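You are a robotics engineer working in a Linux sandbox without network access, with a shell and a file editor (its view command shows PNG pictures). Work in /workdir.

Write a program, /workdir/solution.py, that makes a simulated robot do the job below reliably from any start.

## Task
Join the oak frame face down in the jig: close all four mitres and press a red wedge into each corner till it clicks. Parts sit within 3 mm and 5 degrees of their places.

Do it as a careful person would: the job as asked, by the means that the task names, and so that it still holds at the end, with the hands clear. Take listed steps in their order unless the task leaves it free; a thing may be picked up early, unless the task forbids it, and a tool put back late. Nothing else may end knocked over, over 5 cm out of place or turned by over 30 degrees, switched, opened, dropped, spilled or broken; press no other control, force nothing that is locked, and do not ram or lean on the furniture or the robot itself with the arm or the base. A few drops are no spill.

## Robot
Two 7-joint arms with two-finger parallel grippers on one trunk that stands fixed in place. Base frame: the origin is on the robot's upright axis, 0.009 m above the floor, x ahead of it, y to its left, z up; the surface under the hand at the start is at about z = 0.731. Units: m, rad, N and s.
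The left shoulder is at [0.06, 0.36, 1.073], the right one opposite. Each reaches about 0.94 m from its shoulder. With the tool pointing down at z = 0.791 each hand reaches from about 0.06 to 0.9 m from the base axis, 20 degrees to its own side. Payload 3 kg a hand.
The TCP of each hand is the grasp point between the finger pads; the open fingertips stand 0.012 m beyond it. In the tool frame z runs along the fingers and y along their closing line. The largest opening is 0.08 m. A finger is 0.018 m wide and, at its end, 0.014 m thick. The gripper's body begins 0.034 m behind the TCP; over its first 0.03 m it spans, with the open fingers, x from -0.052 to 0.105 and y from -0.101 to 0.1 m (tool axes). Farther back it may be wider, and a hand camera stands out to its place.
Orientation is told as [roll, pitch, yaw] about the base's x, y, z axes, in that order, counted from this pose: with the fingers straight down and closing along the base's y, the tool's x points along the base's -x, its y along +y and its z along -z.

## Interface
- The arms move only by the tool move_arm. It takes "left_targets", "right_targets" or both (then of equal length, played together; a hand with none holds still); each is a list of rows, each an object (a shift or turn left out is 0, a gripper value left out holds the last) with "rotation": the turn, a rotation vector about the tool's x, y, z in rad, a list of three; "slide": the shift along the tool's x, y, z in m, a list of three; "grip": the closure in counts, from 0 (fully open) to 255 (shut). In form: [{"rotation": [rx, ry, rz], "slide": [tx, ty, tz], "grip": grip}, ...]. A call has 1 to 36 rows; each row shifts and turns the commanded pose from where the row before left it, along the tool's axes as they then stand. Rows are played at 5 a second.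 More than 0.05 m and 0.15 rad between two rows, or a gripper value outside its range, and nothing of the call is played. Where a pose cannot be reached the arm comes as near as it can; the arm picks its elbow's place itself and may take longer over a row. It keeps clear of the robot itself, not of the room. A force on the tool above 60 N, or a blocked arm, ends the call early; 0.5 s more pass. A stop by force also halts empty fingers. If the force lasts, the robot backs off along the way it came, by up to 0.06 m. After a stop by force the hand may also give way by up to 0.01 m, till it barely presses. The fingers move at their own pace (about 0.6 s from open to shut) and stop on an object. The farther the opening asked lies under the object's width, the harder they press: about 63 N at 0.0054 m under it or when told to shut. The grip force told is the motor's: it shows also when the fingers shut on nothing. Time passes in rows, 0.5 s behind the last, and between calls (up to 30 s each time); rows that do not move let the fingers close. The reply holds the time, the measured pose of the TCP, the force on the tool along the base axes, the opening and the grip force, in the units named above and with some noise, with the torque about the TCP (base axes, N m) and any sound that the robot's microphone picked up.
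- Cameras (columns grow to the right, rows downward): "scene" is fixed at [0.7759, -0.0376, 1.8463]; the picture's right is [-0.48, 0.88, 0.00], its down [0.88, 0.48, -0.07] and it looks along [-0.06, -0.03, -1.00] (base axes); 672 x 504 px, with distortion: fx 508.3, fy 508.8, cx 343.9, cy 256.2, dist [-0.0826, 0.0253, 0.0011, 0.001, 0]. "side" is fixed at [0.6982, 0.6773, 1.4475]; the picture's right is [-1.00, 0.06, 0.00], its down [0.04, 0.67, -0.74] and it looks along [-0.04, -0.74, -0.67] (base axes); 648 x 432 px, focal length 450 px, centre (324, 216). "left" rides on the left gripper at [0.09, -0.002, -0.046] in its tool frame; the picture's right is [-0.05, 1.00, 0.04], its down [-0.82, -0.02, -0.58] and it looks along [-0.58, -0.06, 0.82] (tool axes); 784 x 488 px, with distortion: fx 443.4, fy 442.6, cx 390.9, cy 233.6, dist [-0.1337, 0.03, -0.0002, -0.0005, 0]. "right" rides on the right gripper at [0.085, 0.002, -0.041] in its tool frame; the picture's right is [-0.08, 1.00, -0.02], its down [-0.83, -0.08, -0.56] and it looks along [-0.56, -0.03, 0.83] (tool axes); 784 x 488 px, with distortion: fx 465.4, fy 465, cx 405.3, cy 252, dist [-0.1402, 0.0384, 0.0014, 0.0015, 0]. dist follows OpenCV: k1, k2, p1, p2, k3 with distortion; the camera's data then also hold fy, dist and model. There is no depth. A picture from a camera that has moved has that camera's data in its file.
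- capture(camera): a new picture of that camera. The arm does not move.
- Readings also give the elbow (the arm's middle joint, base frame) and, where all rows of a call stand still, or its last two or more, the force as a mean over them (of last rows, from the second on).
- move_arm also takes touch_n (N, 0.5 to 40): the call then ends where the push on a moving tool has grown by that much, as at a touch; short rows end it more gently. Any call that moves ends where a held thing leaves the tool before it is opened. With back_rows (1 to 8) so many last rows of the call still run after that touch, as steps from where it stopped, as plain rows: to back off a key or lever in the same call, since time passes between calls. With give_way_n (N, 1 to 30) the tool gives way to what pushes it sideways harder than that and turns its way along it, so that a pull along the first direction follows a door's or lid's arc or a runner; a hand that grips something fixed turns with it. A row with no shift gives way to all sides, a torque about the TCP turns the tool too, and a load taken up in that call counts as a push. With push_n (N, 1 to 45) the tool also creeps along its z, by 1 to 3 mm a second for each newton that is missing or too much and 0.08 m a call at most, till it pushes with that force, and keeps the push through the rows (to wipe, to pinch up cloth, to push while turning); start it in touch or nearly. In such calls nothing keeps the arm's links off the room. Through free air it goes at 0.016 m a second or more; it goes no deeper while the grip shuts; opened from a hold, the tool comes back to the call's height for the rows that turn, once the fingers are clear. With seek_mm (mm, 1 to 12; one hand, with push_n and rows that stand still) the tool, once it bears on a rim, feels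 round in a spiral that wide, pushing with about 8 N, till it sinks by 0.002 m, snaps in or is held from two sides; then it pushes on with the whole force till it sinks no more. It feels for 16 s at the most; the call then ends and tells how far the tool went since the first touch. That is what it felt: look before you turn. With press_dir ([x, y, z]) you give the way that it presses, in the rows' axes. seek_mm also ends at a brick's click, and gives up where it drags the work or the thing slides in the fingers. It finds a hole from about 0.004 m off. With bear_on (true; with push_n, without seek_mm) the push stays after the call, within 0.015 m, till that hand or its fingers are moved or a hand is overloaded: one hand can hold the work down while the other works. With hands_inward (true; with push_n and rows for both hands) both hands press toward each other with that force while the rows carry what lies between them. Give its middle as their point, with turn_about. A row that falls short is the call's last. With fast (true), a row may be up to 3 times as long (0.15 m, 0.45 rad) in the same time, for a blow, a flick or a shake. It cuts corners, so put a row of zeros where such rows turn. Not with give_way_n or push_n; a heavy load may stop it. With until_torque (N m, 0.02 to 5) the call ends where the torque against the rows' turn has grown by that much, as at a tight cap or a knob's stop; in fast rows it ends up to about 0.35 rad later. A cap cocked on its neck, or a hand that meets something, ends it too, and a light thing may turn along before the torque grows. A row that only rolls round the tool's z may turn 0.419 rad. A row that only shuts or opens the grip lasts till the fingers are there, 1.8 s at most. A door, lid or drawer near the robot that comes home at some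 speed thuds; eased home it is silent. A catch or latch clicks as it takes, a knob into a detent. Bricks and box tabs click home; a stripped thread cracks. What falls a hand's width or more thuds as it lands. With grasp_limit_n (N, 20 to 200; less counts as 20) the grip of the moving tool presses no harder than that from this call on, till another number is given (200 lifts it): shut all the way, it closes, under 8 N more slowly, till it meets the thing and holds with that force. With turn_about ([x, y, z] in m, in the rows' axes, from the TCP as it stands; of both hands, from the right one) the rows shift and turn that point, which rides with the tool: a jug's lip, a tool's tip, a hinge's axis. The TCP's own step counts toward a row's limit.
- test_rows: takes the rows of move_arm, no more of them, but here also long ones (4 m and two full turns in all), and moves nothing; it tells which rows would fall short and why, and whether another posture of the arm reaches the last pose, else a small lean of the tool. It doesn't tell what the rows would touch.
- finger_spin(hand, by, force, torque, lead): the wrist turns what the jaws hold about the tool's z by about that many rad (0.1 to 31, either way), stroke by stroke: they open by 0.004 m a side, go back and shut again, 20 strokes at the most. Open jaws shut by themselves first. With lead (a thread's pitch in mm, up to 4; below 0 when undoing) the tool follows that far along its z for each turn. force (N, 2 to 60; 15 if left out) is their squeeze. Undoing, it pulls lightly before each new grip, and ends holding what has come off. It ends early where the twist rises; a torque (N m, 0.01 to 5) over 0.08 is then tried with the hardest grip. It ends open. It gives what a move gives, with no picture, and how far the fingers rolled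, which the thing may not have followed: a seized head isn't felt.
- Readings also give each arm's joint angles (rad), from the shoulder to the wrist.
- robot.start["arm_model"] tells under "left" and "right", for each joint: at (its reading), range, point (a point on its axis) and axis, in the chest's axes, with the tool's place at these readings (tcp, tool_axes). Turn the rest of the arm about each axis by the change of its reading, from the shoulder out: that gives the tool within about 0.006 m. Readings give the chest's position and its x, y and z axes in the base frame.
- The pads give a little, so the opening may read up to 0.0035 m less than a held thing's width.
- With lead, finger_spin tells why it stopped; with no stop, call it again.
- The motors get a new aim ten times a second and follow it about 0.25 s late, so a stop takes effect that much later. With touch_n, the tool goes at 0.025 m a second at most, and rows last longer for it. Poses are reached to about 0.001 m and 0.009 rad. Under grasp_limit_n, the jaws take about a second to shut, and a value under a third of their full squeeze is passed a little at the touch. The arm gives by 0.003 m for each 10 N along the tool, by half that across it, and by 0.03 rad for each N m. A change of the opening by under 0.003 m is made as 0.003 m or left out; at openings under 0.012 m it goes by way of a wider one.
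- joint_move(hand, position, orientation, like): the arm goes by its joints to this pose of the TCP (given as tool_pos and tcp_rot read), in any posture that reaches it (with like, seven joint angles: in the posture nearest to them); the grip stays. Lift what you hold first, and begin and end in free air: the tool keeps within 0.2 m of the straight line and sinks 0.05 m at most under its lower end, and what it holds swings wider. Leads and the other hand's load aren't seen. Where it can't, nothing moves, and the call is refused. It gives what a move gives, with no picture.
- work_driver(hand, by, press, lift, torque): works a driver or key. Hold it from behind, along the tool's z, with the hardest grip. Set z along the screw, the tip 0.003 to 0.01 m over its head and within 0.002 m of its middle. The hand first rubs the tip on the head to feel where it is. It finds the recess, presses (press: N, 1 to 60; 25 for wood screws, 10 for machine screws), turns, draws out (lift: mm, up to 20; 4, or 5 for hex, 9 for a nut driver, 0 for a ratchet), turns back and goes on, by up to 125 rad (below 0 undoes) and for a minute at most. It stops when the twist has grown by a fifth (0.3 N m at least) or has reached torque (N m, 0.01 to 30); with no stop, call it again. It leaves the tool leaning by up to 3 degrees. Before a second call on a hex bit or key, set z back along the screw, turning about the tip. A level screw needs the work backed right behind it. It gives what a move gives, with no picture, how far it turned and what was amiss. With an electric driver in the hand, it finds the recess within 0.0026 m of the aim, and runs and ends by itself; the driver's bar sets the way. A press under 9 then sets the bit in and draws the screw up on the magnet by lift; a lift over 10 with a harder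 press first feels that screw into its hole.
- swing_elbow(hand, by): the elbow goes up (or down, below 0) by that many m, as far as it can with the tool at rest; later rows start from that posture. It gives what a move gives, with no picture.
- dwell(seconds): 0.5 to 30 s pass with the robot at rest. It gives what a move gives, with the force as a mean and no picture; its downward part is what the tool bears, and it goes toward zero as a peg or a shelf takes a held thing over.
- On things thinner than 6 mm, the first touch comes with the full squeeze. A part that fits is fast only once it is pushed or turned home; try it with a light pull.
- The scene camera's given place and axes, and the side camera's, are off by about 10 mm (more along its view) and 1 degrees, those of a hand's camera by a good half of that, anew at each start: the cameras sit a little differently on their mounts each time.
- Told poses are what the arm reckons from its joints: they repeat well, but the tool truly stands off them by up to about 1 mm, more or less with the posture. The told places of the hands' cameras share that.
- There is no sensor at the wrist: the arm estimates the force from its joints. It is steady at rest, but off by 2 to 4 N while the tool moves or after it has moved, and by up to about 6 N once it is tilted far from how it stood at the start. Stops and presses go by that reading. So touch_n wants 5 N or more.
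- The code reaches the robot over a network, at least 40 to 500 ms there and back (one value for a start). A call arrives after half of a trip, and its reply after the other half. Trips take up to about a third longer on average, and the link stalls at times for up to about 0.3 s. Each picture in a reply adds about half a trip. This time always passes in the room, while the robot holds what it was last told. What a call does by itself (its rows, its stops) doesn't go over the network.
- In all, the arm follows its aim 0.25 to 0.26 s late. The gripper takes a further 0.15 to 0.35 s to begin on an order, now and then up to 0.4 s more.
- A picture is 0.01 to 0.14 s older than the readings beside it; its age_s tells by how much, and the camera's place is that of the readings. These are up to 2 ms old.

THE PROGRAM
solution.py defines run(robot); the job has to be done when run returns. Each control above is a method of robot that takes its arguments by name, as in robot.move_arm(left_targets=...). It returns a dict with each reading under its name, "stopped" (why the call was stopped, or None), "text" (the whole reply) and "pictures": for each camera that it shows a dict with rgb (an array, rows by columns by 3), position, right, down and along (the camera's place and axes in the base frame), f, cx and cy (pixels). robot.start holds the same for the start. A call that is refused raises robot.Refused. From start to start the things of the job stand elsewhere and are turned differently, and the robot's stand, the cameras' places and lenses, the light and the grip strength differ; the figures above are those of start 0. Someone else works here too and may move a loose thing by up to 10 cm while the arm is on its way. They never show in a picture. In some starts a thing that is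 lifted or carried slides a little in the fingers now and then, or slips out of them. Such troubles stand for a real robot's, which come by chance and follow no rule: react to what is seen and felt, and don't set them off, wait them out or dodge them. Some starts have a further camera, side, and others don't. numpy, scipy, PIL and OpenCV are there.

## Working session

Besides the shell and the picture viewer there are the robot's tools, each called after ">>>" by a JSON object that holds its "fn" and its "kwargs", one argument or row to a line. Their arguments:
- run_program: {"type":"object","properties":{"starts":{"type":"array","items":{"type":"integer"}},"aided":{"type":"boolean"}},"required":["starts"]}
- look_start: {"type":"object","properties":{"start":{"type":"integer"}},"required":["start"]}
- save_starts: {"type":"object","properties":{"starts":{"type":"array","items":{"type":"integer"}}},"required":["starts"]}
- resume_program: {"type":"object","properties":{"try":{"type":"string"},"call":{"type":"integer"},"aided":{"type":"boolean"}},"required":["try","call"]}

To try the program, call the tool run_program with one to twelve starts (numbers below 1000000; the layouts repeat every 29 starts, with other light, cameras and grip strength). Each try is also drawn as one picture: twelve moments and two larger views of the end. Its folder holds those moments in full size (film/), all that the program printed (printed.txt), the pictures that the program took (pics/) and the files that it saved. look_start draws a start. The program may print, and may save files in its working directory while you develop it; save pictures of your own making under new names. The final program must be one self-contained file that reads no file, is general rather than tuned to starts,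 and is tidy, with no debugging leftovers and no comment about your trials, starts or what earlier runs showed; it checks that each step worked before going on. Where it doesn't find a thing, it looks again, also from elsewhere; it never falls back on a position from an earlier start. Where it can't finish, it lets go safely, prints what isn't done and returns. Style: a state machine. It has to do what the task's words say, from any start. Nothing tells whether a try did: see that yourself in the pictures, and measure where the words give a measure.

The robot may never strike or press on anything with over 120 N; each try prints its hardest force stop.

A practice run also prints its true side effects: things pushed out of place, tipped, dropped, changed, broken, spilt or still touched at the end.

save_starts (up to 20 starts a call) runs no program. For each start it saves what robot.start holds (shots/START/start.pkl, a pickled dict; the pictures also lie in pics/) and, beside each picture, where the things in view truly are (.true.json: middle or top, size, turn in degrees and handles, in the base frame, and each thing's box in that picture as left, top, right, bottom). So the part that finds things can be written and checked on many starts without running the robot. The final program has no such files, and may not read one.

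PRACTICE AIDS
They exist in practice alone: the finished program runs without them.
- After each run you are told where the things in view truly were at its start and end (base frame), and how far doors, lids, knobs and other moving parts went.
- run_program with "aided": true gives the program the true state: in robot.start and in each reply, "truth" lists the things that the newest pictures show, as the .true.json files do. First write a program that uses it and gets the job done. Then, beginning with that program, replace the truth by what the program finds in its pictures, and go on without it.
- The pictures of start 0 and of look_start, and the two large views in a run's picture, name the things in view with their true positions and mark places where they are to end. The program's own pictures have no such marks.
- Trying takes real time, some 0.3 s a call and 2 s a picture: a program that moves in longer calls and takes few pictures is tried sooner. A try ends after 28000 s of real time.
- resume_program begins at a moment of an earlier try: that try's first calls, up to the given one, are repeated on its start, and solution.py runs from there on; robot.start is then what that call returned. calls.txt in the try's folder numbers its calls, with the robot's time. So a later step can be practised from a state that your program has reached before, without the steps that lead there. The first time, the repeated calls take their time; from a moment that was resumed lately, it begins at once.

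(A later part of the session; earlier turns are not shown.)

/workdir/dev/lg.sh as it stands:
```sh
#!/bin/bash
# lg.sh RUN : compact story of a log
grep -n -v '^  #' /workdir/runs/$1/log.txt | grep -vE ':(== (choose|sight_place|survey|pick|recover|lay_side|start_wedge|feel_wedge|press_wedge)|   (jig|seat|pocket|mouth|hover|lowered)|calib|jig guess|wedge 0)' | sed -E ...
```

>>> {"fn": "run_program", "kwargs": {
  "starts": [291,297,299,300,301,304,305,306,308,309,310,312],
  "aided": true
}}

```text
start 291: the program ran to its end; ended at 701 s after 466 calls; force stops 0; side effects: none; picture: runs/020_start291/film.png
truly, at the start (base frame, m): frame jig middle [0.707, -0.121, 0.756], turned 89.0 degrees; long oak side middle [0.723, 0.27, 0.763], turned -18.0 degrees; short oak side middle [0.765, -0.406, 0.763], turned 162.0 degrees; long oak side middle [0.733, 0.161, 0.763], turned 163.0 degrees; short oak side middle [0.728, -0.465, 0.763], turned -35.0 degrees; red corner wedge middle [0.642, -0.322, 0.759], turned -39.0 degrees; red corner wedge middle [0.622, -0.352, 0.759], turned -89.0 degrees; red corner wedge middle [0.636, -0.504, 0.759], turned -18.0 degrees; red corner wedge middle [0.631, -0.406, 0.759], turned -39.0 degrees; short side board middle [0.692, -0.426, 0.748], turned -110.0 degrees; long side board middle [0.743, 0.19, 0.748], turned -97.0 degrees
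truly, at the end (base frame, m): frame jig middle [0.707, -0.12, 0.756], turned 89.0 degrees; long oak side middle [0.773, -0.122, 0.768], turned 89.0 degrees; short oak side middle [0.705, -0.212, 0.768], turned -1.0 degrees; long oak side middle [0.64, -0.119, 0.768], turned -91.0 degrees; short oak side middle [0.708, -0.03, 0.768], turned 179.0 degrees; red corner wedge middle [0.639, -0.025, 0.772], turned -1.0 degrees; red corner wedge middle [0.777, -0.028, 0.772], turned -91.0 degrees; red corner wedge middle [0.636, -0.213, 0.772], turned 89.0 degrees; red corner wedge middle [0.774, -0.216, 0.772], turned 179.0 degrees
lay_side: the right arm stopped on its way
The frame is joined and all four wedges are home.
calls 466 pics 83 t=701 real 540 cpu 27

start 297: the program ran to its end; ended at 885 s after 503 calls; force stops 0; side effects: none; picture: runs/020_start297/film.png
truly, at the start (base frame, m): frame jig middle [0.722, -0.003, 0.763], turned -15.0 degrees; long oak side middle [0.555, 0.337, 0.77], turned -179.0 degrees; short oak side middle [0.821, -0.238, 0.77], turned -164.0 degrees; long oak side middle [0.673, 0.231, 0.77], turned -157.0 degrees; short oak side middle [0.873, -0.308, 0.77], turned -168.0 degrees; red corner wedge middle [0.733, -0.392, 0.765], turned -138.0 degrees; red corner wedge middle [0.686, -0.268, 0.765], turned -161.0 degrees; red corner wedge middle [0.721, -0.33, 0.765], turned 12.0 degrees; red corner wedge middle [0.837, -0.366, 0.765], turned -101.0 degrees; long side board middle [0.667, 0.259, 0.754], turned -87.0 degrees; short side board middle [0.783, -0.292, 0.754], turned -77.0 degrees
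truly, at the end (base frame, m): frame jig middle [0.722, -0.003, 0.763], turned -15.0 degrees; long oak side middle [0.739, 0.063, 0.775], turned 165.0 degrees; short oak side middle [0.811, -0.027, 0.775], turned 75.0 degrees; long oak side middle [0.704, -0.069, 0.775], turned -15.0 degrees; short oak side middle [0.631, 0.021, 0.775], turned -105.0 degrees; red corner wedge middle [0.647, 0.09, 0.779], turned 165.0 degrees; red corner wedge middle [0.832, 0.041, 0.779], turned 75.0 degrees; red corner wedge middle [0.796, -0.096, 0.779], turned 165.0 degrees; red corner wedge middle [0.61, -0.047, 0.779], turned -105.0 degrees
The frame is joined and all four wedges are home.
calls 503 pics 81 t=885 real 683 cpu 29

start 299: the program ran to its end; ended at 666 s after 431 calls; force stops 0; side effects: none; picture: runs/020_start299/film.png
truly, at the start (base frame, m): frame jig middle [0.656, -0.056, 0.747], turned -96.0 degrees; long oak side middle [0.627, 0.321, 0.754], turned 13.0 degrees; short oak side middle [0.776, -0.326, 0.754], turned 177.0 degrees; long oak side middle [0.664, 0.232, 0.754], turned -159.0 degrees; short oak side middle [0.757, -0.418, 0.754], turned 161.0 degrees; red corner wedge middle [0.686, -0.249, 0.75], turned -61.0 degrees; red corner wedge middle [0.655, -0.381, 0.75], turned -147.0 degrees; red corner wedge middle [0.767, -0.466, 0.75], turned -160.0 degrees; red corner wedge middle [0.724, -0.457, 0.75], turned 179.0 degrees; short side board middle [0.729, -0.364, 0.738], turned -96.0 degrees; long side board middle [0.634, 0.262, 0.738], turned -70.0 degrees
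truly, at the end (base frame, m): frame jig middle [0.656, -0.056, 0.747], turned -96.0 degrees; long oak side middle [0.725, -0.063, 0.76], turned 84.0 degrees; short oak side middle [0.647, -0.151, 0.76], turned -6.0 degrees; long oak side middle [0.587, -0.049, 0.76], turned -96.0 degrees; short oak side middle [0.665, 0.04, 0.76], turned 174.0 degrees; red corner wedge middle [0.719, -0.161, 0.764], turned -6.0 degrees; red corner wedge middle [0.738, 0.035, 0.764], turned 84.0 degrees; red corner wedge middle [0.574, -0.147, 0.764], turned -96.0 degrees; red corner wedge middle [0.593, 0.05, 0.764], turned 174.0 degrees
The frame is joined and all four wedges are home.
calls 431 pics 77 t=666 real 531 cpu 25

start 300: the program ran to its end; ended at 1323 s after 865 calls; force stops 0; side effects: none; picture: runs/020_start300/film.png
truly, at the start (base frame, m): frame jig middle [0.665, -0.105, 0.757], turned -92.0 degrees; long oak side middle [0.747, 0.251, 0.764], turned 140.0 degrees; short oak side middle [0.694, -0.337, 0.764], turned 4.0 degrees; long oak side middle [0.617, 0.113, 0.764], turned -164.0 degrees; short oak side middle [0.739, -0.445, 0.764], turned 4.0 degrees; red corner wedge middle [0.599, -0.266, 0.75], turned -161.0 degrees; red corner wedge middle [0.766, -0.288, 0.759], turned -82.0 degrees; red corner wedge middle [0.711, -0.51, 0.759], turned 119.0 degrees; red corner wedge middle [0.601, -0.413, 0.759], turned -68.0 degrees; short side board middle [0.68, -0.4, 0.748], turned -85.0 degrees; long side board middle [0.637, 0.169, 0.748], turned -95.0 degrees
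truly, at the end (base frame, m): frame jig middle [0.666, -0.104, 0.757], turned -92.0 degrees; long oak side middle [0.595, -0.1, 0.77], turned -92.0 degrees; short oak side middle [0.67, -0.006, 0.77], turned 178.0 degrees; long oak side middle [0.737, -0.106, 0.77], turned 88.0 degrees; short oak side middle [0.662, -0.201, 0.77], turned -2.0 degrees; red corner wedge middle [0.736, -0.207, 0.776], turned 178.0 degrees; red corner wedge middle [0.588, -0.201, 0.776], turned -91.0 degrees; red corner wedge middle [0.596, 0.0, 0.776], turned -4.0 degrees; red corner wedge middle [0.744, -0.006, 0.776], turned -92.0 degrees
press_wedge: a wedge did not click
press_wedge: a wedge did not click
press_wedge: a wedge did not click
press_wedge: a wedge did not click
press_wedge: a wedge did not click
press_wedge: a wedge did not click
press_wedge: a wedge did not click
press_wedge: a wedge did not click
press_wedge: a wedge did not click
press_wedge: a wedge did not click
press_wedge: a wedge did not click
press_wedge: a wedge did not click
press_wedge: a wedge did not click
press_wedge: a wedge did not click
press_wedge: a wedge did not click
press_wedge: a wedge did not click
Not done: the wedge at (95, 70) mm in the jig; the wedge at (95, -70) mm in the jig; the wedge at (-95, 70) mm in the jig; the wedge at (-95, -70) mm in the jig
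calls 865 pics 139 t=1323 real 1210 cpu 39

start 301: the program ran to its end; ended at 759 s after 463 calls; force stops 0; side effects: none; picture: runs/020_start301/film.png
truly, at the start (base frame, m): frame jig middle [0.73, -0.045, 0.743], turned -73.0 degrees; long oak side middle [0.676, 0.323, 0.75], turned -97.0 degrees; short oak side middle [0.851, -0.246, 0.75], turned -13.0 degrees; long oak side middle [0.827, -0.333, 0.75], turned -168.0 degrees; short oak side middle [0.764, 0.205, 0.75], turned -179.0 degrees; red corner wedge middle [0.613, 0.312, 0.745], turned -116.0 degrees; red corner wedge middle [0.618, 0.233, 0.745], turned 111.0 degrees; red corner wedge middle [0.643, 0.124, 0.745], turned -152.0 degrees; red corner wedge middle [0.706, 0.131, 0.745], turned 158.0 degrees; short side board middle [0.71, 0.232, 0.734], turned -75.0 degrees; long side board middle [0.806, -0.314, 0.734], turned -67.0 degrees
truly, at the end (base frame, m): frame jig middle [0.731, -0.045, 0.743], turned -73.0 degrees; long oak side middle [0.795, -0.025, 0.755], turned 107.0 degrees; short oak side middle [0.703, 0.044, 0.755], turned -163.0 degrees; long oak side middle [0.666, -0.065, 0.755], turned -73.0 degrees; short oak side middle [0.758, -0.134, 0.755], turned 17.0 degrees; red corner wedge middle [0.77, 0.067, 0.76], turned -73.0 degrees; red corner wedge middle [0.635, 0.026, 0.76], turned 17.0 degrees; red corner wedge middle [0.826, -0.116, 0.76], turned -163.0 degrees; red corner wedge middle [0.691, -0.157, 0.76], turned 107.0 degrees
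The frame is joined and all four wedges are home.
calls 463 pics 79 t=759 real 611 cpu 26

start 304: the program ran to its end; ended at 683 s after 469 calls; force stops 0; side effects: none; picture: runs/020_start304/film.png
truly, at the start (base frame, m): frame jig middle [0.672, -0.071, 0.762], turned -76.0 degrees; long oak side middle [0.654, 0.277, 0.77], turned -62.0 degrees; short oak side middle [0.81, -0.281, 0.769], turned 33.0 degrees; long oak side middle [0.555, 0.111, 0.77], turned -165.0 degrees; short oak side middle [0.755, -0.439, 0.769], turned -10.0 degrees; red corner wedge middle [0.623, -0.43, 0.764], turned 74.0 degrees; red corner wedge middle [0.698, -0.342, 0.764], turned -3.0 degrees; red corner wedge middle [0.705, -0.479, 0.764], turned -84.0 degrees; red corner wedge middle [0.645, -0.475, 0.764], turned -55.0 degrees; short side board middle [0.728, -0.374, 0.753], turned -93.0 degrees; long side board middle [0.624, 0.207, 0.754], turned -86.0 degrees
truly, at the end (base frame, m): frame jig middle [0.672, -0.071, 0.762], turned -76.0 degrees; long oak side middle [0.605, -0.087, 0.775], turned -76.0 degrees; short oak side middle [0.694, -0.162, 0.775], turned 14.0 degrees; long oak side middle [0.739, -0.054, 0.775], turned 104.0 degrees; short oak side middle [0.649, 0.022, 0.775], turned -166.0 degrees; red corner wedge middle [0.765, -0.149, 0.779], turned -167.0 degrees; red corner wedge middle [0.579, 0.008, 0.779], turned 13.0 degrees; red corner wedge middle [0.625, -0.182, 0.779], turned -77.0 degrees; red corner wedge middle [0.719, 0.042, 0.779], turned 104.0 degrees
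lay_side: the left hand could not rise
The frame is joined and all four wedges are home.
calls 469 pics 87 t=683 real 531 cpu 29

start 305: the program ran to its end; ended at 728 s after 464 calls; force stops 0; side effects: none; picture: runs/020_start305/film.png
truly, at the start (base frame, m): frame jig middle [0.633, -0.181, 0.752], turned -85.0 degrees; long oak side middle [0.655, -0.392, 0.759], turned -157.0 degrees; short oak side middle [0.753, 0.153, 0.759], turned 6.0 degrees; long oak side middle [0.627, -0.52, 0.759], turned -156.0 degrees; short oak side middle [0.742, 0.065, 0.759], turned 170.0 degrees; red corner wedge middle [0.622, 0.142, 0.754], turned -132.0 degrees; red corner wedge middle [0.629, 0.021, 0.754], turned -92.0 degrees; red corner wedge middle [0.738, 0.197, 0.754], turned 164.0 degrees; red corner wedge middle [0.744, 0.013, 0.754], turned -74.0 degrees; short side board middle [0.702, 0.113, 0.743], turned -97.0 degrees; long side board middle [0.658, -0.476, 0.743], turned -91.0 degrees
truly, at the end (base frame, m): frame jig middle [0.633, -0.181, 0.752], turned -85.0 degrees; long oak side middle [0.564, -0.187, 0.765], turned -85.0 degrees; short oak side middle [0.624, -0.086, 0.765], turned -175.0 degrees; long oak side middle [0.701, -0.174, 0.765], turned 95.0 degrees; short oak side middle [0.641, -0.274, 0.765], turned 5.0 degrees; red corner wedge middle [0.695, -0.076, 0.769], turned -85.0 degrees; red corner wedge middle [0.713, -0.27, 0.769], turned 5.0 degrees; red corner wedge middle [0.552, -0.09, 0.769], turned -175.0 degrees; red corner wedge middle [0.57, -0.284, 0.769], turned -85.0 degrees
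The frame is joined and all four wedges are home.
calls 464 pics 80 t=728 real 603 cpu 26

start 306: the program ran to its end; ended at 1549 s after 981 calls; force stops 1, the hardest at 71 N; side effects: none; picture: runs/020_start306/film.png
truly, at the start (base frame, m): frame jig middle [0.571, -0.202, 0.744], turned 13.0 degrees; long oak side middle [0.73, -0.482, 0.752], turned -25.0 degrees; short oak side middle [0.737, -0.409, 0.752], turned 1.0 degrees; long oak side middle [0.614, 0.09, 0.752], turned 155.0 degrees; short oak side middle [0.71, 0.179, 0.752], turned -7.0 degrees; red corner wedge middle [0.767, 0.04, 0.747], turned -121.0 degrees; red corner wedge middle [0.73, -0.579, 0.737], turned 29.0 degrees; red corner wedge middle [0.822, 0.102, 0.747], turned 45.0 degrees; red corner wedge middle [0.573, -0.565, 0.747], turned 120.0 degrees; short side board middle [0.721, 0.104, 0.735], turned 62.0 degrees; long side board middle [0.676, -0.473, 0.735], turned 109.0 degrees
truly, at the end (base frame, m): frame jig middle [0.571, -0.202, 0.744], turned 13.0 degrees; long oak side middle [0.675, -0.339, 0.742], turned 13.0 degrees; short oak side middle [0.474, -0.224, 0.757], turned -77.0 degrees; long oak side middle [0.555, -0.131, 0.757], turned -167.0 degrees; short oak side middle [0.667, -0.18, 0.757], turned 103.0 degrees; red corner wedge middle [0.767, 0.04, 0.747], turned -121.0 degrees; red corner wedge middle [0.73, -0.579, 0.737], turned 29.0 degrees; red corner wedge middle [0.822, 0.102, 0.747], turned 45.0 degrees; red corner wedge middle [0.573, -0.565, 0.747], turned 120.0 degrees
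lay_side: the right arm stopped on its way
lay_side: the right arm stopped on its way
pick: the fingers met something beside the long side
pick: the fingers met something beside the long side
pick: the fingers met something beside the long side
pick: the long side is not where it was
pick: the fingers met something beside the long side
pick: the fingers met something beside the long side
pick: the fingers met something beside the long side
pick: the fingers met something beside the long side
pick: the fingers met something beside the long side
pick: the long side is not where it was
pick: the fingers met something beside the long side
pick: the long side is not where it was
pick: the fingers missed the long side
choose: no long side is in sight and within reach
Not done: the long side at (0, -67) mm in the jig; the wedge at (95, 70) mm in the jig; the wedge at (95, -70) mm in the jig; the wedge at (-95, 70) mm in the jig; the wedge at (-95, -70) mm in the jig
calls 981 pics 207 t=1549 real 1070 cpu 113

start 308: the program ran to its end; ended at 705 s after 471 calls; force stops 0; side effects: none; picture: runs/020_start308/film.png
truly, at the start (base frame, m): frame jig middle [0.677, -0.177, 0.75], turned -82.0 degrees; long oak side middle [0.644, -0.531, 0.757], turned 2.0 degrees; short oak side middle [0.677, 0.098, 0.756], turned 36.0 degrees; long oak side middle [0.672, -0.454, 0.757], turned -3.0 degrees; short oak side middle [0.659, 0.153, 0.756], turned 21.0 degrees; red corner wedge middle [0.622, -0.354, 0.744], turned 47.0 degrees; red corner wedge middle [0.687, -0.358, 0.744], turned 5.0 degrees; red corner wedge middle [0.633, 0.214, 0.752], turned 110.0 degrees; red corner wedge middle [0.823, 0.214, 0.752], turned -18.0 degrees; short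 side board middle [0.721, 0.121, 0.742], turned 92.0 degrees; long side board middle [0.669, -0.479, 0.742], turned 81.0 degrees
truly, at the end (base frame, m): frame jig middle [0.677, -0.177, 0.75], turned -82.0 degrees; long oak side middle [0.74, -0.168, 0.761], turned 98.0 degrees; short oak side middle [0.689, -0.262, 0.761], turned 8.0 degrees; long oak side middle [0.615, -0.185, 0.761], turned -82.0 degrees; short oak side middle [0.666, -0.091, 0.761], turned -172.0 degrees; red corner wedge middle [0.731, -0.079, 0.765], turned 98.0 degrees; red corner wedge middle [0.754, -0.256, 0.765], turned 8.0 degrees; red corner wedge middle [0.6, -0.097, 0.765], turned -172.0 degrees; red corner wedge middle [0.624, -0.274, 0.765], turned -82.0 degrees
The frame is joined and all four wedges are home.
calls 471 pics 84 t=705 real 594 cpu 28

start 309: the program ran to its end; ended at 657 s after 471 calls; force stops 0; side effects: none; picture: runs/020_start309/film.png
truly, at the start (base frame, m): frame jig middle [0.707, -0.041, 0.749], turned -93.0 degrees; long oak side middle [0.57, 0.254, 0.756], turned -165.0 degrees; short oak side middle [0.798, -0.32, 0.755], turned 6.0 degrees; long oak side middle [0.596, 0.171, 0.756], turned -169.0 degrees; short oak side middle [0.792, -0.4, 0.755], turned -26.0 degrees; red corner wedge middle [0.837, -0.219, 0.742], turned 49.0 degrees; red corner wedge middle [0.653, -0.366, 0.75], turned -34.0 degrees; red corner wedge middle [0.764, -0.213, 0.742], turned -127.0 degrees; red corner wedge middle [0.66, -0.294, 0.75], turned 57.0 degrees; long side board middle [0.605, 0.223, 0.74], turned -78.0 degrees; short side board middle [0.748, -0.369, 0.739], turned -92.0 degrees
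truly, at the end (base frame, m): frame jig middle [0.707, -0.041, 0.749], turned -93.0 degrees; long oak side middle [0.779, -0.044, 0.762], turned 87.0 degrees; short oak side middle [0.703, -0.139, 0.762], turned -3.0 degrees; long oak side middle [0.636, -0.037, 0.762], turned -92.0 degrees; short oak side middle [0.712, 0.058, 0.762], turned 177.0 degrees; red corner wedge middle [0.628, -0.139, 0.767], turned 88.0 degrees; red corner wedge middle [0.778, -0.146, 0.767], turned 177.0 degrees; red corner wedge middle [0.637, 0.065, 0.767], turned -3.0 degrees; red corner wedge middle [0.787, 0.058, 0.767], turned -93.0 degrees
The frame is joined and all four wedges are home.
calls 471 pics 79 t=656 real 542 cpu 26

start 310: the program ran to its end; ended at 667 s after 507 calls; force stops 0; side effects: none; picture: runs/020_start310/film.png
truly, at the start (base frame, m): frame jig middle [0.711, -0.118, 0.757], turned -16.0 degrees; long oak side middle [0.781, 0.258, 0.764], turned 1.0 degrees; short oak side middle [0.738, -0.366, 0.764], turned -169.0 degrees; long oak side middle [0.748, 0.193, 0.764], turned -176.0 degrees; short oak side middle [0.686, -0.5, 0.764], turned -76.0 degrees; red corner wedge middle [0.702, -0.307, 0.759], turned -98.0 degrees; red corner wedge middle [0.639, -0.313, 0.759], turned -161.0 degrees; red corner wedge middle [0.76, -0.427, 0.759], turned -66.0 degrees; red corner wedge middle [0.569, -0.458, 0.759], turned -17.0 degrees; short side board middle [0.698, -0.401, 0.749], turned -102.0 degrees
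truly, at the end (base frame, m): frame jig middle [0.711, -0.118, 0.757], turned -16.0 degrees; long oak side middle [0.694, -0.18, 0.768], turned -16.0 degrees; short oak side middle [0.626, -0.093, 0.768], turned -106.0 degrees; long oak side middle [0.729, -0.055, 0.768], turned 164.0 degrees; short oak side middle [0.797, -0.142, 0.768], turned 74.0 degrees; red corner wedge middle [0.642, -0.027, 0.773], turned -16.0 degrees; red corner wedge middle [0.781, -0.208, 0.773], turned 164.0 degrees; red corner wedge middle [0.605, -0.157, 0.773], turned -106.0 degrees; red corner wedge middle [0.818, -0.078, 0.773], turned -106.0 degrees
lay_side: the left arm stopped on its way
The frame is joined and all four wedges are home.
calls 507 pics 85 t=667 real 528 cpu 28

start 312: the program ran to its end; ended at 608 s after 454 calls; force stops 0; side effects: none; picture: runs/020_start312/film.png
truly, at the start (base frame, m): frame jig middle [0.626, -0.211, 0.744], turned -104.0 degrees; long oak side middle [0.597, -0.583, 0.751], turned -178.0 degrees; short oak side middle [0.617, 0.021, 0.751], turned -46.0 degrees; long oak side middle [0.552, -0.482, 0.751], turned -180.0 degrees; short oak side middle [0.628, 0.099, 0.751], turned 174.0 degrees; red corner wedge middle [0.636, 0.168, 0.746], turned 150.0 degrees; red corner wedge middle [0.75, -0.007, 0.746], turned 133.0 degrees; red corner wedge middle [0.695, -0.027, 0.746], turned -123.0 degrees; red corner wedge middle [0.577, 0.167, 0.746], turned 177.0 degrees; short side board middle [0.65, 0.061, 0.735], turned 80.0 degrees; long side board middle [0.582, -0.516, 0.736], turned 94.0 degrees
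truly, at the end (base frame, m): frame jig middle [0.626, -0.211, 0.744], turned -104.0 degrees; long oak side middle [0.559, -0.194, 0.757], turned -104.0 degrees; short oak side middle [0.649, -0.119, 0.757], turned 166.0 degrees; long oak side middle [0.693, -0.227, 0.757], turned 76.0 degrees; short oak side middle [0.604, -0.303, 0.757], turned -14.0 degrees; red corner wedge middle [0.673, -0.323, 0.761], turned -13.0 degrees; red corner wedge middle [0.533, -0.288, 0.761], turned 76.0 degrees; red corner wedge middle [0.58, -0.099, 0.761], turned 166.0 degrees; red corner wedge middle [0.72, -0.133, 0.761], turned -104.0 degrees
pick: the short side is not where it was
The frame is joined and all four wedges are home.
calls 454 pics 85 t=608 real 483 cpu 25
```

```bash
cd /workdir && grep -v '^  #' runs/020_start300/log.txt | grep -vE '^(== (choose|sight_place|survey|pick|recover)|   (adopt|hover)|calib|jig guess|wedge 0)' | sed -E 's/  +/ /g; s/\[ /[/g' | cut -c1-170 | sed -n 1,125p
```

```text
== find_jig
== calibrate
== fit_jig
 jig jig p=[664.95 -105.35 758.04] rpy=[0.01 0. 88.18] s=1.0567 sup=0.66 err [-0. -0.4 0. 0.2]
 plan right long side p=[616.42 112.78 762.44] rpy=[0. 0. -164.25] s=1.0567 sup=0.79 grip [-31.7 -3.7 12. ] [0. -0. 0.] [40.64 40.64] long side p=[0. 0. 0.] rpy=[0. 0. 0.
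 lowered [0.19 -0.26 0.46] [0.07 0.08 -0.08]
== lay_side
 held 0.51 [0. -0.12 0.07] [-0.19 -0.11 -0.29] err [0.4 0.2 -0.5 -0.6]
 lowered [-0.9 -0.28 10.19] [0. -0.01 0.11]
 pushed [1.06 -1.36 0.19] 2.5280892062363716
 jig jig p=[665. -105.37 757.76] rpy=[0.02 -0.01 88.19] s=1.0567 sup=0.64 err [0. -0.4 -0.2 0.2]
 seat long side p=[0.1 -0.09 0.5 ] rpy=[-0. 0. 0.01] s=1.0567 sup=0.61 0.5199442213613622 0.002999579541673736
 plan right short side p=[694.3 -337.23 764.42] rpy=[0. -0. 3.97] s=1.0567 sup=0.63 grip [-15.85 -3.7 12. ] [0. -0. 0.] [40.64 40.64] short side p=[0. 0. 0.] rpy=[0. 0. 0
 lowered [0.27 -0.19 0.66] [-0.17 0.04 0.04]
== lay_side
 held 0.63 [0.22 -0.25 -0.49] [0.21 -0.15 -0.05] err [0.6 0.8 0.5 0. ]
 lowered [0.41 -0.29 0.04] [0.16 -0.02 -0.12]
 pushed [-0.17 -1.42 -1.06] 2.528089206236384
 jig jig p=[664.97 -105.28 757.91] rpy=[0.03 -0.01 88.17] s=1.0567 sup=0.64 err [-0. -0.3 -0.1 0.2]
 seat long side p=[-0.16 -0.09 0.41] rpy=[-0. 0. -0.] s=1.0567 sup=0.57 0.4520202244457288 0.002602670737832602
 seat short side p=[-0.28 0.06 0.28] rpy=[-0. -0. 0.04] s=1.0567 sup=0.64 0.418453022242187 0.007845882549209815
 plan right short side p=[738.47 -445.67 764.44] rpy=[0. 0. 4.16] s=1.0567 sup=0.62 grip [-15.85 -3.7 12. ] [0. -0. 0.] [40.64 40.64] short side p=[0. 0. 0.] rpy=[0. 0. 0
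 lowered [0.23 0.28 -0.13] [-0.22 0.16 -0.01]
== lay_side
 held 0.54 [0.12 -0.01 -0.24] [-0.33 -0.2 -0.16] err [0.2 -0.6 -0.5 0.3]
 lowered [-0.66 0.55 4.11] [0.1 -0.15 0.11]
 pushed [0.4 -1.84 0.41] 2.5280892062364035
 jig jig p=[664.9 -105.31 757.82] rpy=[0.04 -0.02 88.16] s=1.0567 sup=0.65 err [-0.1 -0.3 -0.2 0.2]
 seat long side p=[0.36 -0.12 0.39] rpy=[0. 0. 0.09] s=1.0567 sup=0.49 0.6216585908532809 -0.002361596592233506
 seat short side p=[-0.22 -0.03 0.44] rpy=[-0. -0. 0.1] s=1.0567 sup=0.62 0.5227611699962105 0.016181190761431097
 seat short side p=[0.15 -0.02 0.6 ] rpy=[-0. -0. -0.05] s=1.0567 sup=0.61 0.6250506095506547 0.006301731024604962
 jig jig p=[664.01 -105.02 756.23] rpy=[0.04 -0.05 87.91] s=1.0567 sup=0.79 err [-1. -0. -1.8 -0.1]
 seat long side p=[0.22 -0.16 0.26] rpy=[-0. 0. -0.01] s=1.0567 sup=0.60 0.3834887639851617 0.013819363287447817
 seat short side p=[-0.24 -0.18 0.06] rpy=[-0. -0. 0.04] s=1.0567 sup=0.74 0.34221093398208396 0.010983848731607737
 seat short side p=[0.26 -0.49 -0.04] rpy=[-0. 0. -0.03] s=1.0567 sup=0.63 0.5832391096878478 0.000716801887290397
 plan left long side p=[747.47 251.21 762.21] rpy=[-0. 0. 140.23] s=1.0567 sup=0.68 grip [26.7 -3.7 14.66] [-0. -24.64 0. ] [40.64 40.64] long side p=[0. 0. 0.] rpy=[0. 0
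 lowered [-0.36 0.41 0.55] [-0.29 -0.11 0.15]
== lay_side
 held 0.67 [0.08 0.16 1.14] [-0.13 0.07 0.55] err [0.2 0.5 0.2 0.7]
 SLID
 lowered [0.19 -1.18 5.15] [0.51 -0. -0.04]
 pushed [-1.31 -0.26 1.05] 2.128089206236327
 jig jig p=[663.9 -104.96 756.28] rpy=[0.04 -0.06 87.89] s=1.0567 sup=0.75 err [-1.1 0. -1.7 -0.1]
 seat long side p=[0.28 -0.22 0.23] rpy=[-0. -0. 0.02] s=1.0567 sup=0.63 0.44984204491472823 -0.001227068056712577
 seat long side p=[-0.35 0.35 5.8 ] rpy=[-4.62 1.64 0.3 ] s=1.0567 sup=0.68 10.774453805128589 0.17841209589105644
 seat short side p=[-0.3 -0.38 -0.13] rpy=[-0. -0. -0.] s=1.0567 sup=0.70 0.5052630810989781 0.012152711434697872
 seat short side p=[0.48 -0.44 -0.18] rpy=[-0. 0. 0.05] s=1.0567 sup=0.60 0.7451278659385064 -0.0070716760029310155
== settle_side
 press 14 [1.08 -0.53 -6.72] 0
 jig jig p=[664.18 -104.88 756.27] rpy=[0.04 -0.05 87.88] s=1.0567 sup=0.75 err [-0.8 0.1 -1.7 -0.1]
 seat long side p=[0.25 -0.12 0.26] rpy=[-0. 0. 0.02] s=1.0567 sup=0.58 0.4042451846364482 0.010841609424679599
 seat long side p=[0.06 0.19 0.13] rpy=[-0. -0. -0.05] s=1.0567 sup=0.71 0.31495083431139337 -0.0018956873361359872
 seat short side p=[-0.45 -0.46 -0.38] rpy=[-0. -0. 0.01] s=1.0567 sup=0.68 0.7550542049902078 0.045285465901203525
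 seat short side p=[0.37 -0.38 -0.23] rpy=[-0. 0. 0.04] s=1.0567 sup=0.61 0.6273188640336164 -0.01565461467129159
 pocket pocket p=[-0.49 -0.56 1.67] rpy=[0. -0. 0.05] s=1.0567 sup=0.73
 plan right wedge p=[601.45 -413.95 758.88] rpy=[0. 0. 156.13] s=1.0567 sup=0.67 grip [0. 0. 10.7] [-0. -0. 0.] [31.13 31.13] wedge p=[0. -0. 3.26] rpy=[0. 0. 0.] s=1.056
 lowered [0.22 0.39 0.04] [0.13 -0.16 -0.21]
== start_wedge
 heldw err [-0.1 -1.6 -0.5 -1. ]
 mouth 0.74 [-0.01 0. 0.08]
 lowered [-0.28 -0.1 -0.61] [-0.14 -0.12 -0. ]
== feel_wedge
 proud 0.9 wood 1.9
 pocket pocket p=[-0.83 0.98 1.68] rpy=[-0. -0. 0.77] s=1.0567 sup=0.74
 plan right wedge p=[599.27 -266.32 750.48] rpy=[-0. 0. 64.57] s=1.0567 sup=0.62 grip [-0. 0. 10.7] [0. -0. 0.] [17.42 23.42] wedge p=[-0. -0. 3.26] rpy=[0. 0. 180.] s=1.
 lowered [-0.16 0.26 -0.04] [0.11 -0.04 0.23]
== start_wedge
 heldw err [0.6 -0.7 -0.1 -0.3]
 mouth 0.69 [-0.01 0.03 0.28]
 lowered [-0.31 -0.13 -0.56] [-0.06 -0.2 -0.21]
== feel_wedge
 proud 1.0 wood 2.1
 pocket pocket p=[0.16 -0.69 1.28] rpy=[-0. 0. 0.2] s=1.0567 sup=0.75
 plan right wedge p=[710.78 -510.48 758.58] rpy=[0. 0. 163.51] s=1.0567 sup=0.62 grip [0. 0. 10.7] [-0. -0. 0.] [31.13 31.13] wedge p=[0. 0. 3.26] rpy=[0. 0. 0.] s=1.0567
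 lowered [-0.04 -0.33 0.12] [0.21 0.06 0.12]
== start_wedge
 heldw err [-1.4 0.4 -0.4 0. ]
 mouth 0.74 [-0.01 -0.08 0.51]
 lowered [0.16 -0.6 -0.74] [0.19 0.03 -0.11]
== feel_wedge
 proud 0.8 wood 2.0
 pocket pocket p=[1.26 0.35 1.76] rpy=[0. -0. -0.14] s=1.0567 sup=0.63
 plan right wedge p=[766.2 -288.93 758.81] rpy=[-0. 0. 143.56] s=1.0567 sup=0.70 grip [0. -0. 10.7] [0. -0. 0.] [31.13 31.13] wedge p=[-0. 0. 3.26] rpy=[0. 0. 180.] s=1.0
 lowered [-0.01 -0.24 0.04] [-0.13 0.02 -0.13]
== start_wedge
 heldw err [0.3 -1.1 0.6 -0. ]
 mouth 0.55 [-0.06 0.03 0.14]
 lowered [0.41 0.18 -0.58] [-0.13 0.05 0.25]
== feel_wedge
 proud 1.3 wood 1.9
== press_wedge
 press 14 [0.61 0.45 2.94] 0
 press 23 [1.01 0.95 2.84] 0
 press 32 [1.21 0.85 3.04] 0
 press 40 [1.61 1.05 3.14] 0
 press 40 [1.41 0.25 2.84] 0
 proud 1.1 wood 1.9
!! a wedge did not click
 jig jig p=[665.03 -105.33 757.95] rpy=[0.06 -0.06 88.15] s=1.0567 sup=0.63 err [0. -0.3 -0. 0.2]
 seat long side p=[0.23 -0.19 0.06] rpy=[0. 0. 0.05] s=1.0567 sup=0.47 0.39404606852173135 0.0021561029099920193
 seat long side p=[0.03 -0.09 -0.25] rpy=[-0. -0. -0.08] s=1.0567 sup=0.56 0.357860030204622 0.04469037771977458
 seat short side p=[-0.16 -0.09 0.35] rpy=[-0. -0. 0.01] s=1.0567 sup=0.53 0.3989893907238006 0.02358746748453222
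 seat short side p=[0.55 0.03 0.37] rpy=[-0. -0. -0.08] s=1.0567 sup=0.46 0.6918358614422735 0.011349514579236886
== press_wedge
 press 14 [0.74 0.94 1.12] 0
 press 23 [0.44 0.44 1.12] 0
 press 32 [0.74 0.44 1.12] 0
 press 40 [2.04 0.44 1.32] 0
 press 40 [4.04 1.04 0.92] 0
 proud 1.2 wood 0.2
!! a wedge did not click
 jig jig p=[665.25 -105.17 758.08] rpy=[0.06 -0.07 88.11] s=1.0567 sup=0.69 err [0.3 -0.2 0.1 0.1]
 seat long side p=[0.26 -0.15 0.36] rpy=[0. 0. 0.05] s=1.0567 sup=0.50 0.517932419366518 0.00160664816479128
 seat long side p=[0.03 -0. 0.14] rpy=[-0. -0. -0.06] s=1.0567 sup=0.59 0.18889031380371007 0.01828333076594424
 seat short side p=[-0.2 -0.23 0.24] rpy=[-0. -0. 0.05] s=1.0567 sup=0.56 0.43321139200532743 0.02242967794299411
 seat short side p=[0.56 -0. 0.42] rpy=[-0. -0. -0.08] s=1.0567 sup=0.50 0.7273338028766061 0.011821887958622601
== press_wedge
 press 14 [0.34 0.03 1.08] 0
 press 23 [0.74 -0.47 0.98] 0
 press 32 [1.34 -0.37 1.08] 0
 press 40 [1.54 0.13 0.98] 0
 press 40 [1.24 0.93 0.98] 0
 proud 0.9 wood 0.3
!! a wedge did not click
 jig jig p=[665.29 -105.21 758.04] rpy=[0.06 -0.08 88.09] s=1.0567 sup=0.70 err [0.3 -0.2 0. 0.1]
```

View /workdir/runs/020_start300/film.png

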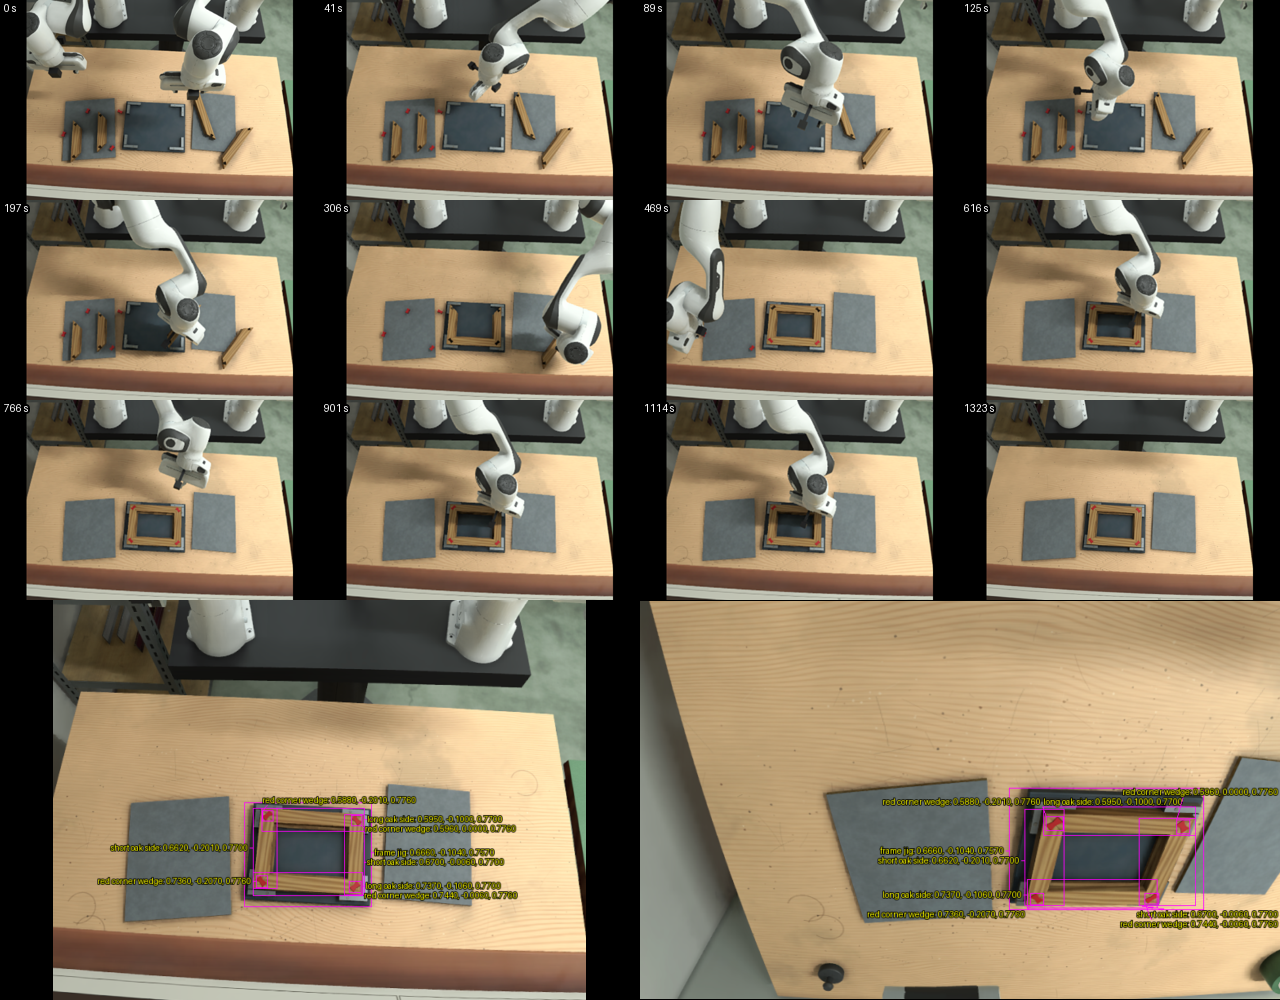

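```bash
cd /workdir && n=$(grep -n '== press_wedge' runs/020_start300/log.txt | head -1 | cut -d: -f1); sed -n "$n,$((n+16))p" runs/020_start300/log.txt | cut -c1-250; for s in 291 297 299 301 304 305 308 309 310 312; do echo $s $(grep -B1 'press [0-9].* 1$' runs/020_start$s/log.txt | sed -E 's/.* r (\[[^]]*\]).*/\1/; s/ +/ /g' | tr '\n' ' '); done
```

```text
== press_wedge
  #420 t=545.9 join r 0  p [ 590.2 -103.7  818.8] r [-0.11  0.   42.91] F [-0.6, 0.4, 0.8] E [ 267. -266. 1308.] gap 0.0 38N  
  #421 t=547.1 join r 0  p [594.2  -3.  816.9] r [-0.11  0.11 42.91] F [-0.4, -1.2, 0.2] E [ 273. -220. 1277.] gap 0.0 38N  
  #422 t=549.0 move r 3  p [594.1  -1.8 813.8] r [-0.11  0.   42.91] F [-0.04, -1.11, 0.03] E [ 274. -219. 1276.] gap 0.0 38N  
  #423 t=554.2 move r 36 {'touch_n': 14} p [594.6  -1.4 794.6] r [-0.11 -0.29 42.97] F [0.3, -0.9, 2.3] E [ 281. -215. 1265.] gap 0.0 38N stopped in row 23 (right hand): TOUCH 
   press 14 [0.61 0.45 2.94] 0
  #424 t=557.0 move r 26 {'touch_n': 23} p [595.   -0.9 794.5] r [ 0.17  0.   42.51] F [-0.5, -0.8, 3.5] E [ 282. -216. 1264.] gap 0.0 38N stopped in row 12 (right hand): TOUCH 
   press 23 [1.01 0.95 2.84] 0
  #425 t=560.7 move r 26 {'touch_n': 32} p [595.2  -1.  794.7] r [-0.23 -0.23 42.91] F [1.4, 0.0, 3.6] E [ 281. -215. 1265.] gap 0.0 38N stopped in row 15 (right hand): TOUCH 
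   press 32 [1.21 0.85 3.04] 0
  #426 t=565.0 move r 26 {'touch_n': 40} p [595.6  -0.8 794.8] r [-0.06  0.   42.57] F [0.2, 0.0, 4.9] E [ 282. -215. 1264.] gap 0.0 38N stopped in row 19 (right hand): TOUCH 
   press 40 [1.61 1.05 3.14] 0
  #427 t=567.3 move r 11 {'touch_n': 40} p [595.4  -1.6 794.5] r [ 0.29  0.   42.51] F [-0.2, -1.0, 5.3] E [ 283. -217. 1264.] gap 0.0 38N stopped in row 9 (right hand): TOUCH 
   press 40 [1.41 0.25 2.84] 0
  #428 t=568.5 move r 3  p [592.4  -1.9 820.9] r [-0.11  0.29 43.03] F [0.1, -0.1, -0.7] E [ 272. -222. 1280.] gap 0.0 38N  
  #429 t=570.6 join r 0  p [591.5  70.2 896. ] r [ 0.11 28.59 67.49] F [0.4, 0.4, -0.8] E [ 285. -152. 1186.] gap 0.0 38N  
  #430 t=571.4 move r 1  p [591.7  70.  895.8] r [ 0.11 28.59 67.49] F [0.33, 0.25, -0.9] E [ 285. -152. 1186.] gap 0.0 38N  
291 [-0.11 0.06 44. ] press 23 [0.08 0.52 0.8 ] 1 -- [-0.17 -0.11 44. ] press 23 [0.46 0.18 1.02] 1 -- [ 0.23 0. 44. ] press 14 [0.75 0.45 0.85] 1 -- [ 0. 0. 44.] press 23 [0.93 0.41 0.77] 1
297 [-0.11 0.11 30.88] press 32 [-0.02 0.17 1.66] 1 -- [ 0. -0.17 30.48] press 40 [1.23 0.18 1.32] 1 -- [-0.11 -0.69 30.6 ] press 40 [ 3.39 -0.35 1.14] 1 -- [ -0.23 20.34 -165.07] press 40 [ 1.03 -0.38 0.84] 1
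299 [-0.11 0. 39.48] press 14 [0.36 0.26 0.02] 1 -- [ 0. 0. 39.42] press 40 [1.87 0.12 0.12] 1 -- [ 0.11 0. 39.53] press 14 [ 0.06 -0.04 0.25] 1 -- [ 0. 0. 39.48] press 23 [1.06 0.03 0.35] 1
301 [ 0. 0. -27.39] press 40 [ 1.71 0.92 -0.19] 1 -- [ 0. -0.4 0. ] press 40 [ 3.22 -0.36 0.41] 1 -- [ 0. -0.17 0.11] press 40 [ 1.42 0.58 -0.31] 1 -- [ 0.11 9.91 149.77] press 32 [ 1.36 0.59 -0.39] 1
304 [ 0. -0.06 58.9 ] press 14 [-0.19 0.41 1.02] 1 -- [-0.11 -0.11 58.79] press 23 [0.38 0.25 1.48] 1 -- [ 0. 0. 58.27] press 32 [-0.06 -0.21 1.7 ] 1 -- [-0.11 0. 58.9 ] press 14 [0.51 0.13 1.96] 1
305 [ 0. 0. 51.74] press 40 [0.83 0.62 0.6 ] 1 -- [-0.11 -0.17 51.39] press 40 [3.48 1.03 0.95] 1 -- [-0.17 -0.11 51.39] press 40 [ 1.94 -0.4 0.61] 1 -- [-0.06 0. 51.51] press 40 [ 1.39 -0.29 1.15] 1
308 [ 0. -0.17 52.6 ] press 40 [ 1.66 0.59 -0.6 ] 1 -- [ 0.11 0.23 52.31] press 40 [ 2.01 0.6 -0.76] 1 -- [ 0.17 0. 52.54] press 40 [ 1.3 0.13 -0.59] 1 -- [-0.29 -0.29 52.31] press 40 [ 3.15 -0.07 -0.75] 1
309 [ 0. 0. 42.11] press 14 [0.63 0.91 2.24] 1 -- [-0.17 0. 0. ] press 32 [ 1.24 -0.85 2.16] 1 -- [-0.11 0. -0.17] press 23 [ 0.26 -0.6 1.41] 1 -- [ 0.11 -0.17 -0.17] press 23 [0.57 0.24 2.03] 1
310 [-0.23 -0.23 28.42] press 23 [-0.18 -0.24 1.81] 1 -- [ 0. 0. 28.3] press 23 [ 0.25 -0.25 1.91] 1 -- [ 0.11 0. 28.3 ] press 14 [-0.31 0.46 2. ] 1 -- [ 0. 9.91 163.64] press 23 [0.53 0.69 1.83] 1
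312 [ 0. -0.11 31.28] press 14 [ 0.57 0.24 -0.24] 1 -- [-0.11 -0.11 31.23] press 23 [ 1.13 0.61 -0.01] 1 -- [ 0. 0. 31.63] press 23 [ 0.44 -0.22 -0.31] 1 -- [ 0. 0. 31.63] press 23 [ 0.6 0.15 -0.38] 1
```

```bash
cd /workdir && dev/lg.sh 020_start306 200 | sed -n 12,70p
```

```text
167: plan left short side p=[710.4 179.3 752.7] rpy=[-0. 0. -6.5] sup=0.7 grip [33.8 -3.7 13.1] [0. 8.0 -0. ] [41.0 41.0] short side p=[0. 0. 0.] rpy=[0. 0. 0.] sup=0.7
186: held 0.6 [0.7 0.3 1.7] [0.3 2.2 0.2 ] err [-0. -0.3 -2.4 -0.1]
187: SLID
193: pushed [-0.8 -1.3 0.1 ] 2.347589544283795
222: plan right long side p=[613.8 90.0 752.2] rpy=[0. -0. 154.6] sup=0.7 grip [-32.1 -3.7 12. ] [0. -0. 0.] [41.0 41.0] long side p=[0. 0. 0.] rpy=[0. 0. 0.] sup=0.7
245:!! the right arm stopped on its way
271: adopt long side p=[601.4 56.7 753.3] rpy=[-0. -0. -164.4] sup=0.7 err [0.5 0.7 1.4 -0.5]
275: plan right long side p=[601.4 56.7 753.3] rpy=[-0. -0. -164.4] sup=0.7 grip [-32.1 -3.7 12. ] [0. -0. 0.] [41.0 41.0] long side p=[0. 0. 0.] rpy=[0. 0. 0.] sup=0.7
291: held 0.7 [-0.0 -0.5 -0.4] [-0.1 -0.1 -0.1] err [1.1 -0.1 -0.5 0.3]
297: pushed [0.1 -1.5 -0.1] 2.347589544283447
312: plan right long side p=[730.6 -481.8 753.2] rpy=[0. -0. -25.1] sup=0.7 grip [32.1 -3.7 12. ] [0. -0. 0.] [41.0 41.0] long side p=[0. 0. 0.] rpy=[0. 0. 0.] sup=0.7
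326:!! the right arm stopped on its way
353: adopt long side p=[671. -327.3 743.6 ] rpy=[-0. -0. -166.9] sup=0.5 err [1. -0.3 1.6 -179.9]
357: plan right long side p=[671. -327.3 743.6 ] rpy=[-0. -0. -166.9] sup=0.5 grip [32.1 -3.7 15.7] [0. -0. 0.] [41.0 41.0] long side p=[0. 0. 0.] rpy=[0. 0. 0.] sup=0.5
367:!! the fingers met something beside the long side
394: adopt long side p=[670.6 -327.0 743.2 ] rpy=[-0. -0. -167.] sup=0.5 err [0.7 -0.1 1.2 180. ]
398: plan right long side p=[670.6 -327.0 743.2 ] rpy=[-0. -0. -167.] sup=0.5 grip [51.4 -3.7 15.7] [0. -0. 0.] [41.0 41.0] long side p=[0. 0. 0.] rpy=[0. 0. 0.] sup=0.5
408:!! the fingers met something beside the long side
438: adopt long side p=[670.4 -326.8 743.4] rpy=[0. -0. -167.2] sup=0.4 err [0.5 0.2 1.5 179.8]
442: plan right long side p=[670.4 -326.8 743.4] rpy=[0. -0. -167.2] sup=0.4 grip [16.0 -3.7 15.7] [0. -0. 0.] [41.0 41.0] long side p=[0. 0. -0.] rpy=[0. 0. 0.] sup=0.4
452:!! the fingers met something beside the long side
541: adopt long side p=[670.3 -326.3 744.1] rpy=[-0. -0. -167.2] sup=0.5 err [0.3 0.6 2.2 179.7]
545: plan right long side p=[670.3 -326.3 744.1] rpy=[-0. -0. -167.2] sup=0.5 grip [0. -3.7 15.7] [0. -0. 0.] [35.0 41.0] long side p=[0. 0. 0.] rpy=[0. 0. 0.] sup=0.5
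552:!! the long side is not where it was
592: adopt long side p=[670.1 -326.5 743.3] rpy=[-0. 0. -167.2] sup=0.5 err [0.2 0.5 1.4 179.8]
596: plan right long side p=[670.1 -326.5 743.3] rpy=[-0. 0. -167.2] sup=0.5 grip [-51.4 -3.7 15.7] [0. -0. 0.] [37.4 41.0] long side p=[0. 0. 0.] rpy=[0. 0. 0.] sup=0.5
606:!! the fingers met something beside the long side
650: adopt long side p=[670.3 -326.3 744.0] rpy=[0. 0. -167.2] sup=0.5 err [0.4 -0.4 2.1 179.8]
654: plan right long side p=[670.3 -326.3 744.0] rpy=[0. 0. -167.2] sup=0.5 grip [0. -3.7 15.7] [0. -0. 0.] [35.0 41.0] long side p=[0. 0. 0.] rpy=[0. 0. 0.] sup=0.5
664:!! the fingers met something beside the long side
771: adopt long side p=[669.9 -325.6 743.4] rpy=[-0. -0. -167.1] sup=0.5 err [0.9 0.4 1.4 179.8]
775: plan right long side p=[669.9 -325.6 743.4] rpy=[-0. -0. -167.1] sup=0.5 grip [-32.1 -3.7 15.7] [0. -0. 0.] [35.0 41.0] long side p=[0. 0. 0.] rpy=[0. 0. 0.] sup=0.5
785:!! the fingers met something beside the long side
812: adopt long side p=[669.6 -325.1 743.4] rpy=[-0. -0. -167.0] sup=0.5 err [0.7 -0.2 1.4 180. ]
816: plan right long side p=[669.6 -325.1 743.4] rpy=[-0. -0. -167.0] sup=0.5 grip [32.1 -3.7 15.7] [0. -0. 0.] [41.0 41.0] long side p=[0. 0. 0.] rpy=[0. 0. 0.] sup=0.5
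826:!! the fingers met something beside the long side
853: adopt long side p=[669.5 -325.1 743.3] rpy=[-0. -0. -167.0] sup=0.5 err [0.5 -0.1 1.3 180. ]
857: plan right long side p=[669.5 -325.1 743.3] rpy=[-0. -0. -167.0] sup=0.5 grip [-16.0 -3.7 15.7] [0. -0. 0.] [35.0 41.0] long side p=[0. 0. 0.] rpy=[0. 0. 0.] sup=0.5
867:!! the fingers met something beside the long side
894: adopt long side p=[660.5 -327.4 754.4] rpy=[-8.2 1.3 -167.0] sup=0.4 err [-8.4 -2.4 12.5 179.9]
898: plan right long side p=[660.5 -327.4 754.4] rpy=[-8.2 1.3 -167.0] sup=0.4 grip [32.1 -3.7 12. ] [0. -0. 0.] [41.0 41.0] long side p=[0. 0. 0.] rpy=[0. 0. 0.] sup=0.4
905:!! the long side is not where it was
934: adopt long side p=[669.2 -324.7 743.2 ] rpy=[-0. -0. -166.9] sup=0.4 err [0.3 0.2 1.2 -180. ]
938: plan right long side p=[669.2 -324.7 743.2 ] rpy=[-0. -0. -166.9] sup=0.4 grip [51.4 -3.7 15.7] [0. -0. 0.] [41.0 41.0] long side p=[0. 0. 0.] rpy=[0. 0. 0.] sup=0.4
948:!! the fingers met something beside the long side
978: adopt long side p=[669.5 -324.4 743.3] rpy=[-0. -0. -167.0] sup=0.5 err [0.5 0.5 1.4 179.9]
982: plan right long side p=[669.5 -324.4 743.3] rpy=[-0. -0. -167.0] sup=0.5 grip [16.0 -3.7 15.7] [0. -0. 0.] [41.0 41.0] long side p=[0. 0. 0.] rpy=[0. 0. 0.] sup=0.5
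989:!! the long side is not where it was
1081: adopt long side p=[669.0 -324.7 744.1] rpy=[-0. -0. -167.0] sup=0.5 err [0.1 0.2 2.2 179.9]
1085: plan right long side p=[669.0 -324.7 744.1] rpy=[-0. -0. -167.0] sup=0.5 grip [16.0 -3.7 15.7] [0. -0. 0.] [41.0 41.0] long side p=[0. 0. 0.] rpy=[0. 0. 0.] sup=0.5
1097:!! the fingers missed the long side
1198: plan right short side p=[737.5 -409.1 753.4] rpy=[0. -0. 0.9] sup=0.7 grip [-16.0 -3.7 12. ] [0. -0. 0.] [41.0 41.0] short side p=[0. 0.7 1.1] rpy=[-3.4 0. -0. ] sup=0.7
1218: held 0.6 [-0.0 -0.7 -0.2] [-0.1 -0.2 0. ] err [1.2 0.6 -0.9 -0. ]
1224: pushed [0.0 -2.2 -0.3] 3.590141872708247
1238:!! no long side is in sight and within reach
1239:== leave
```

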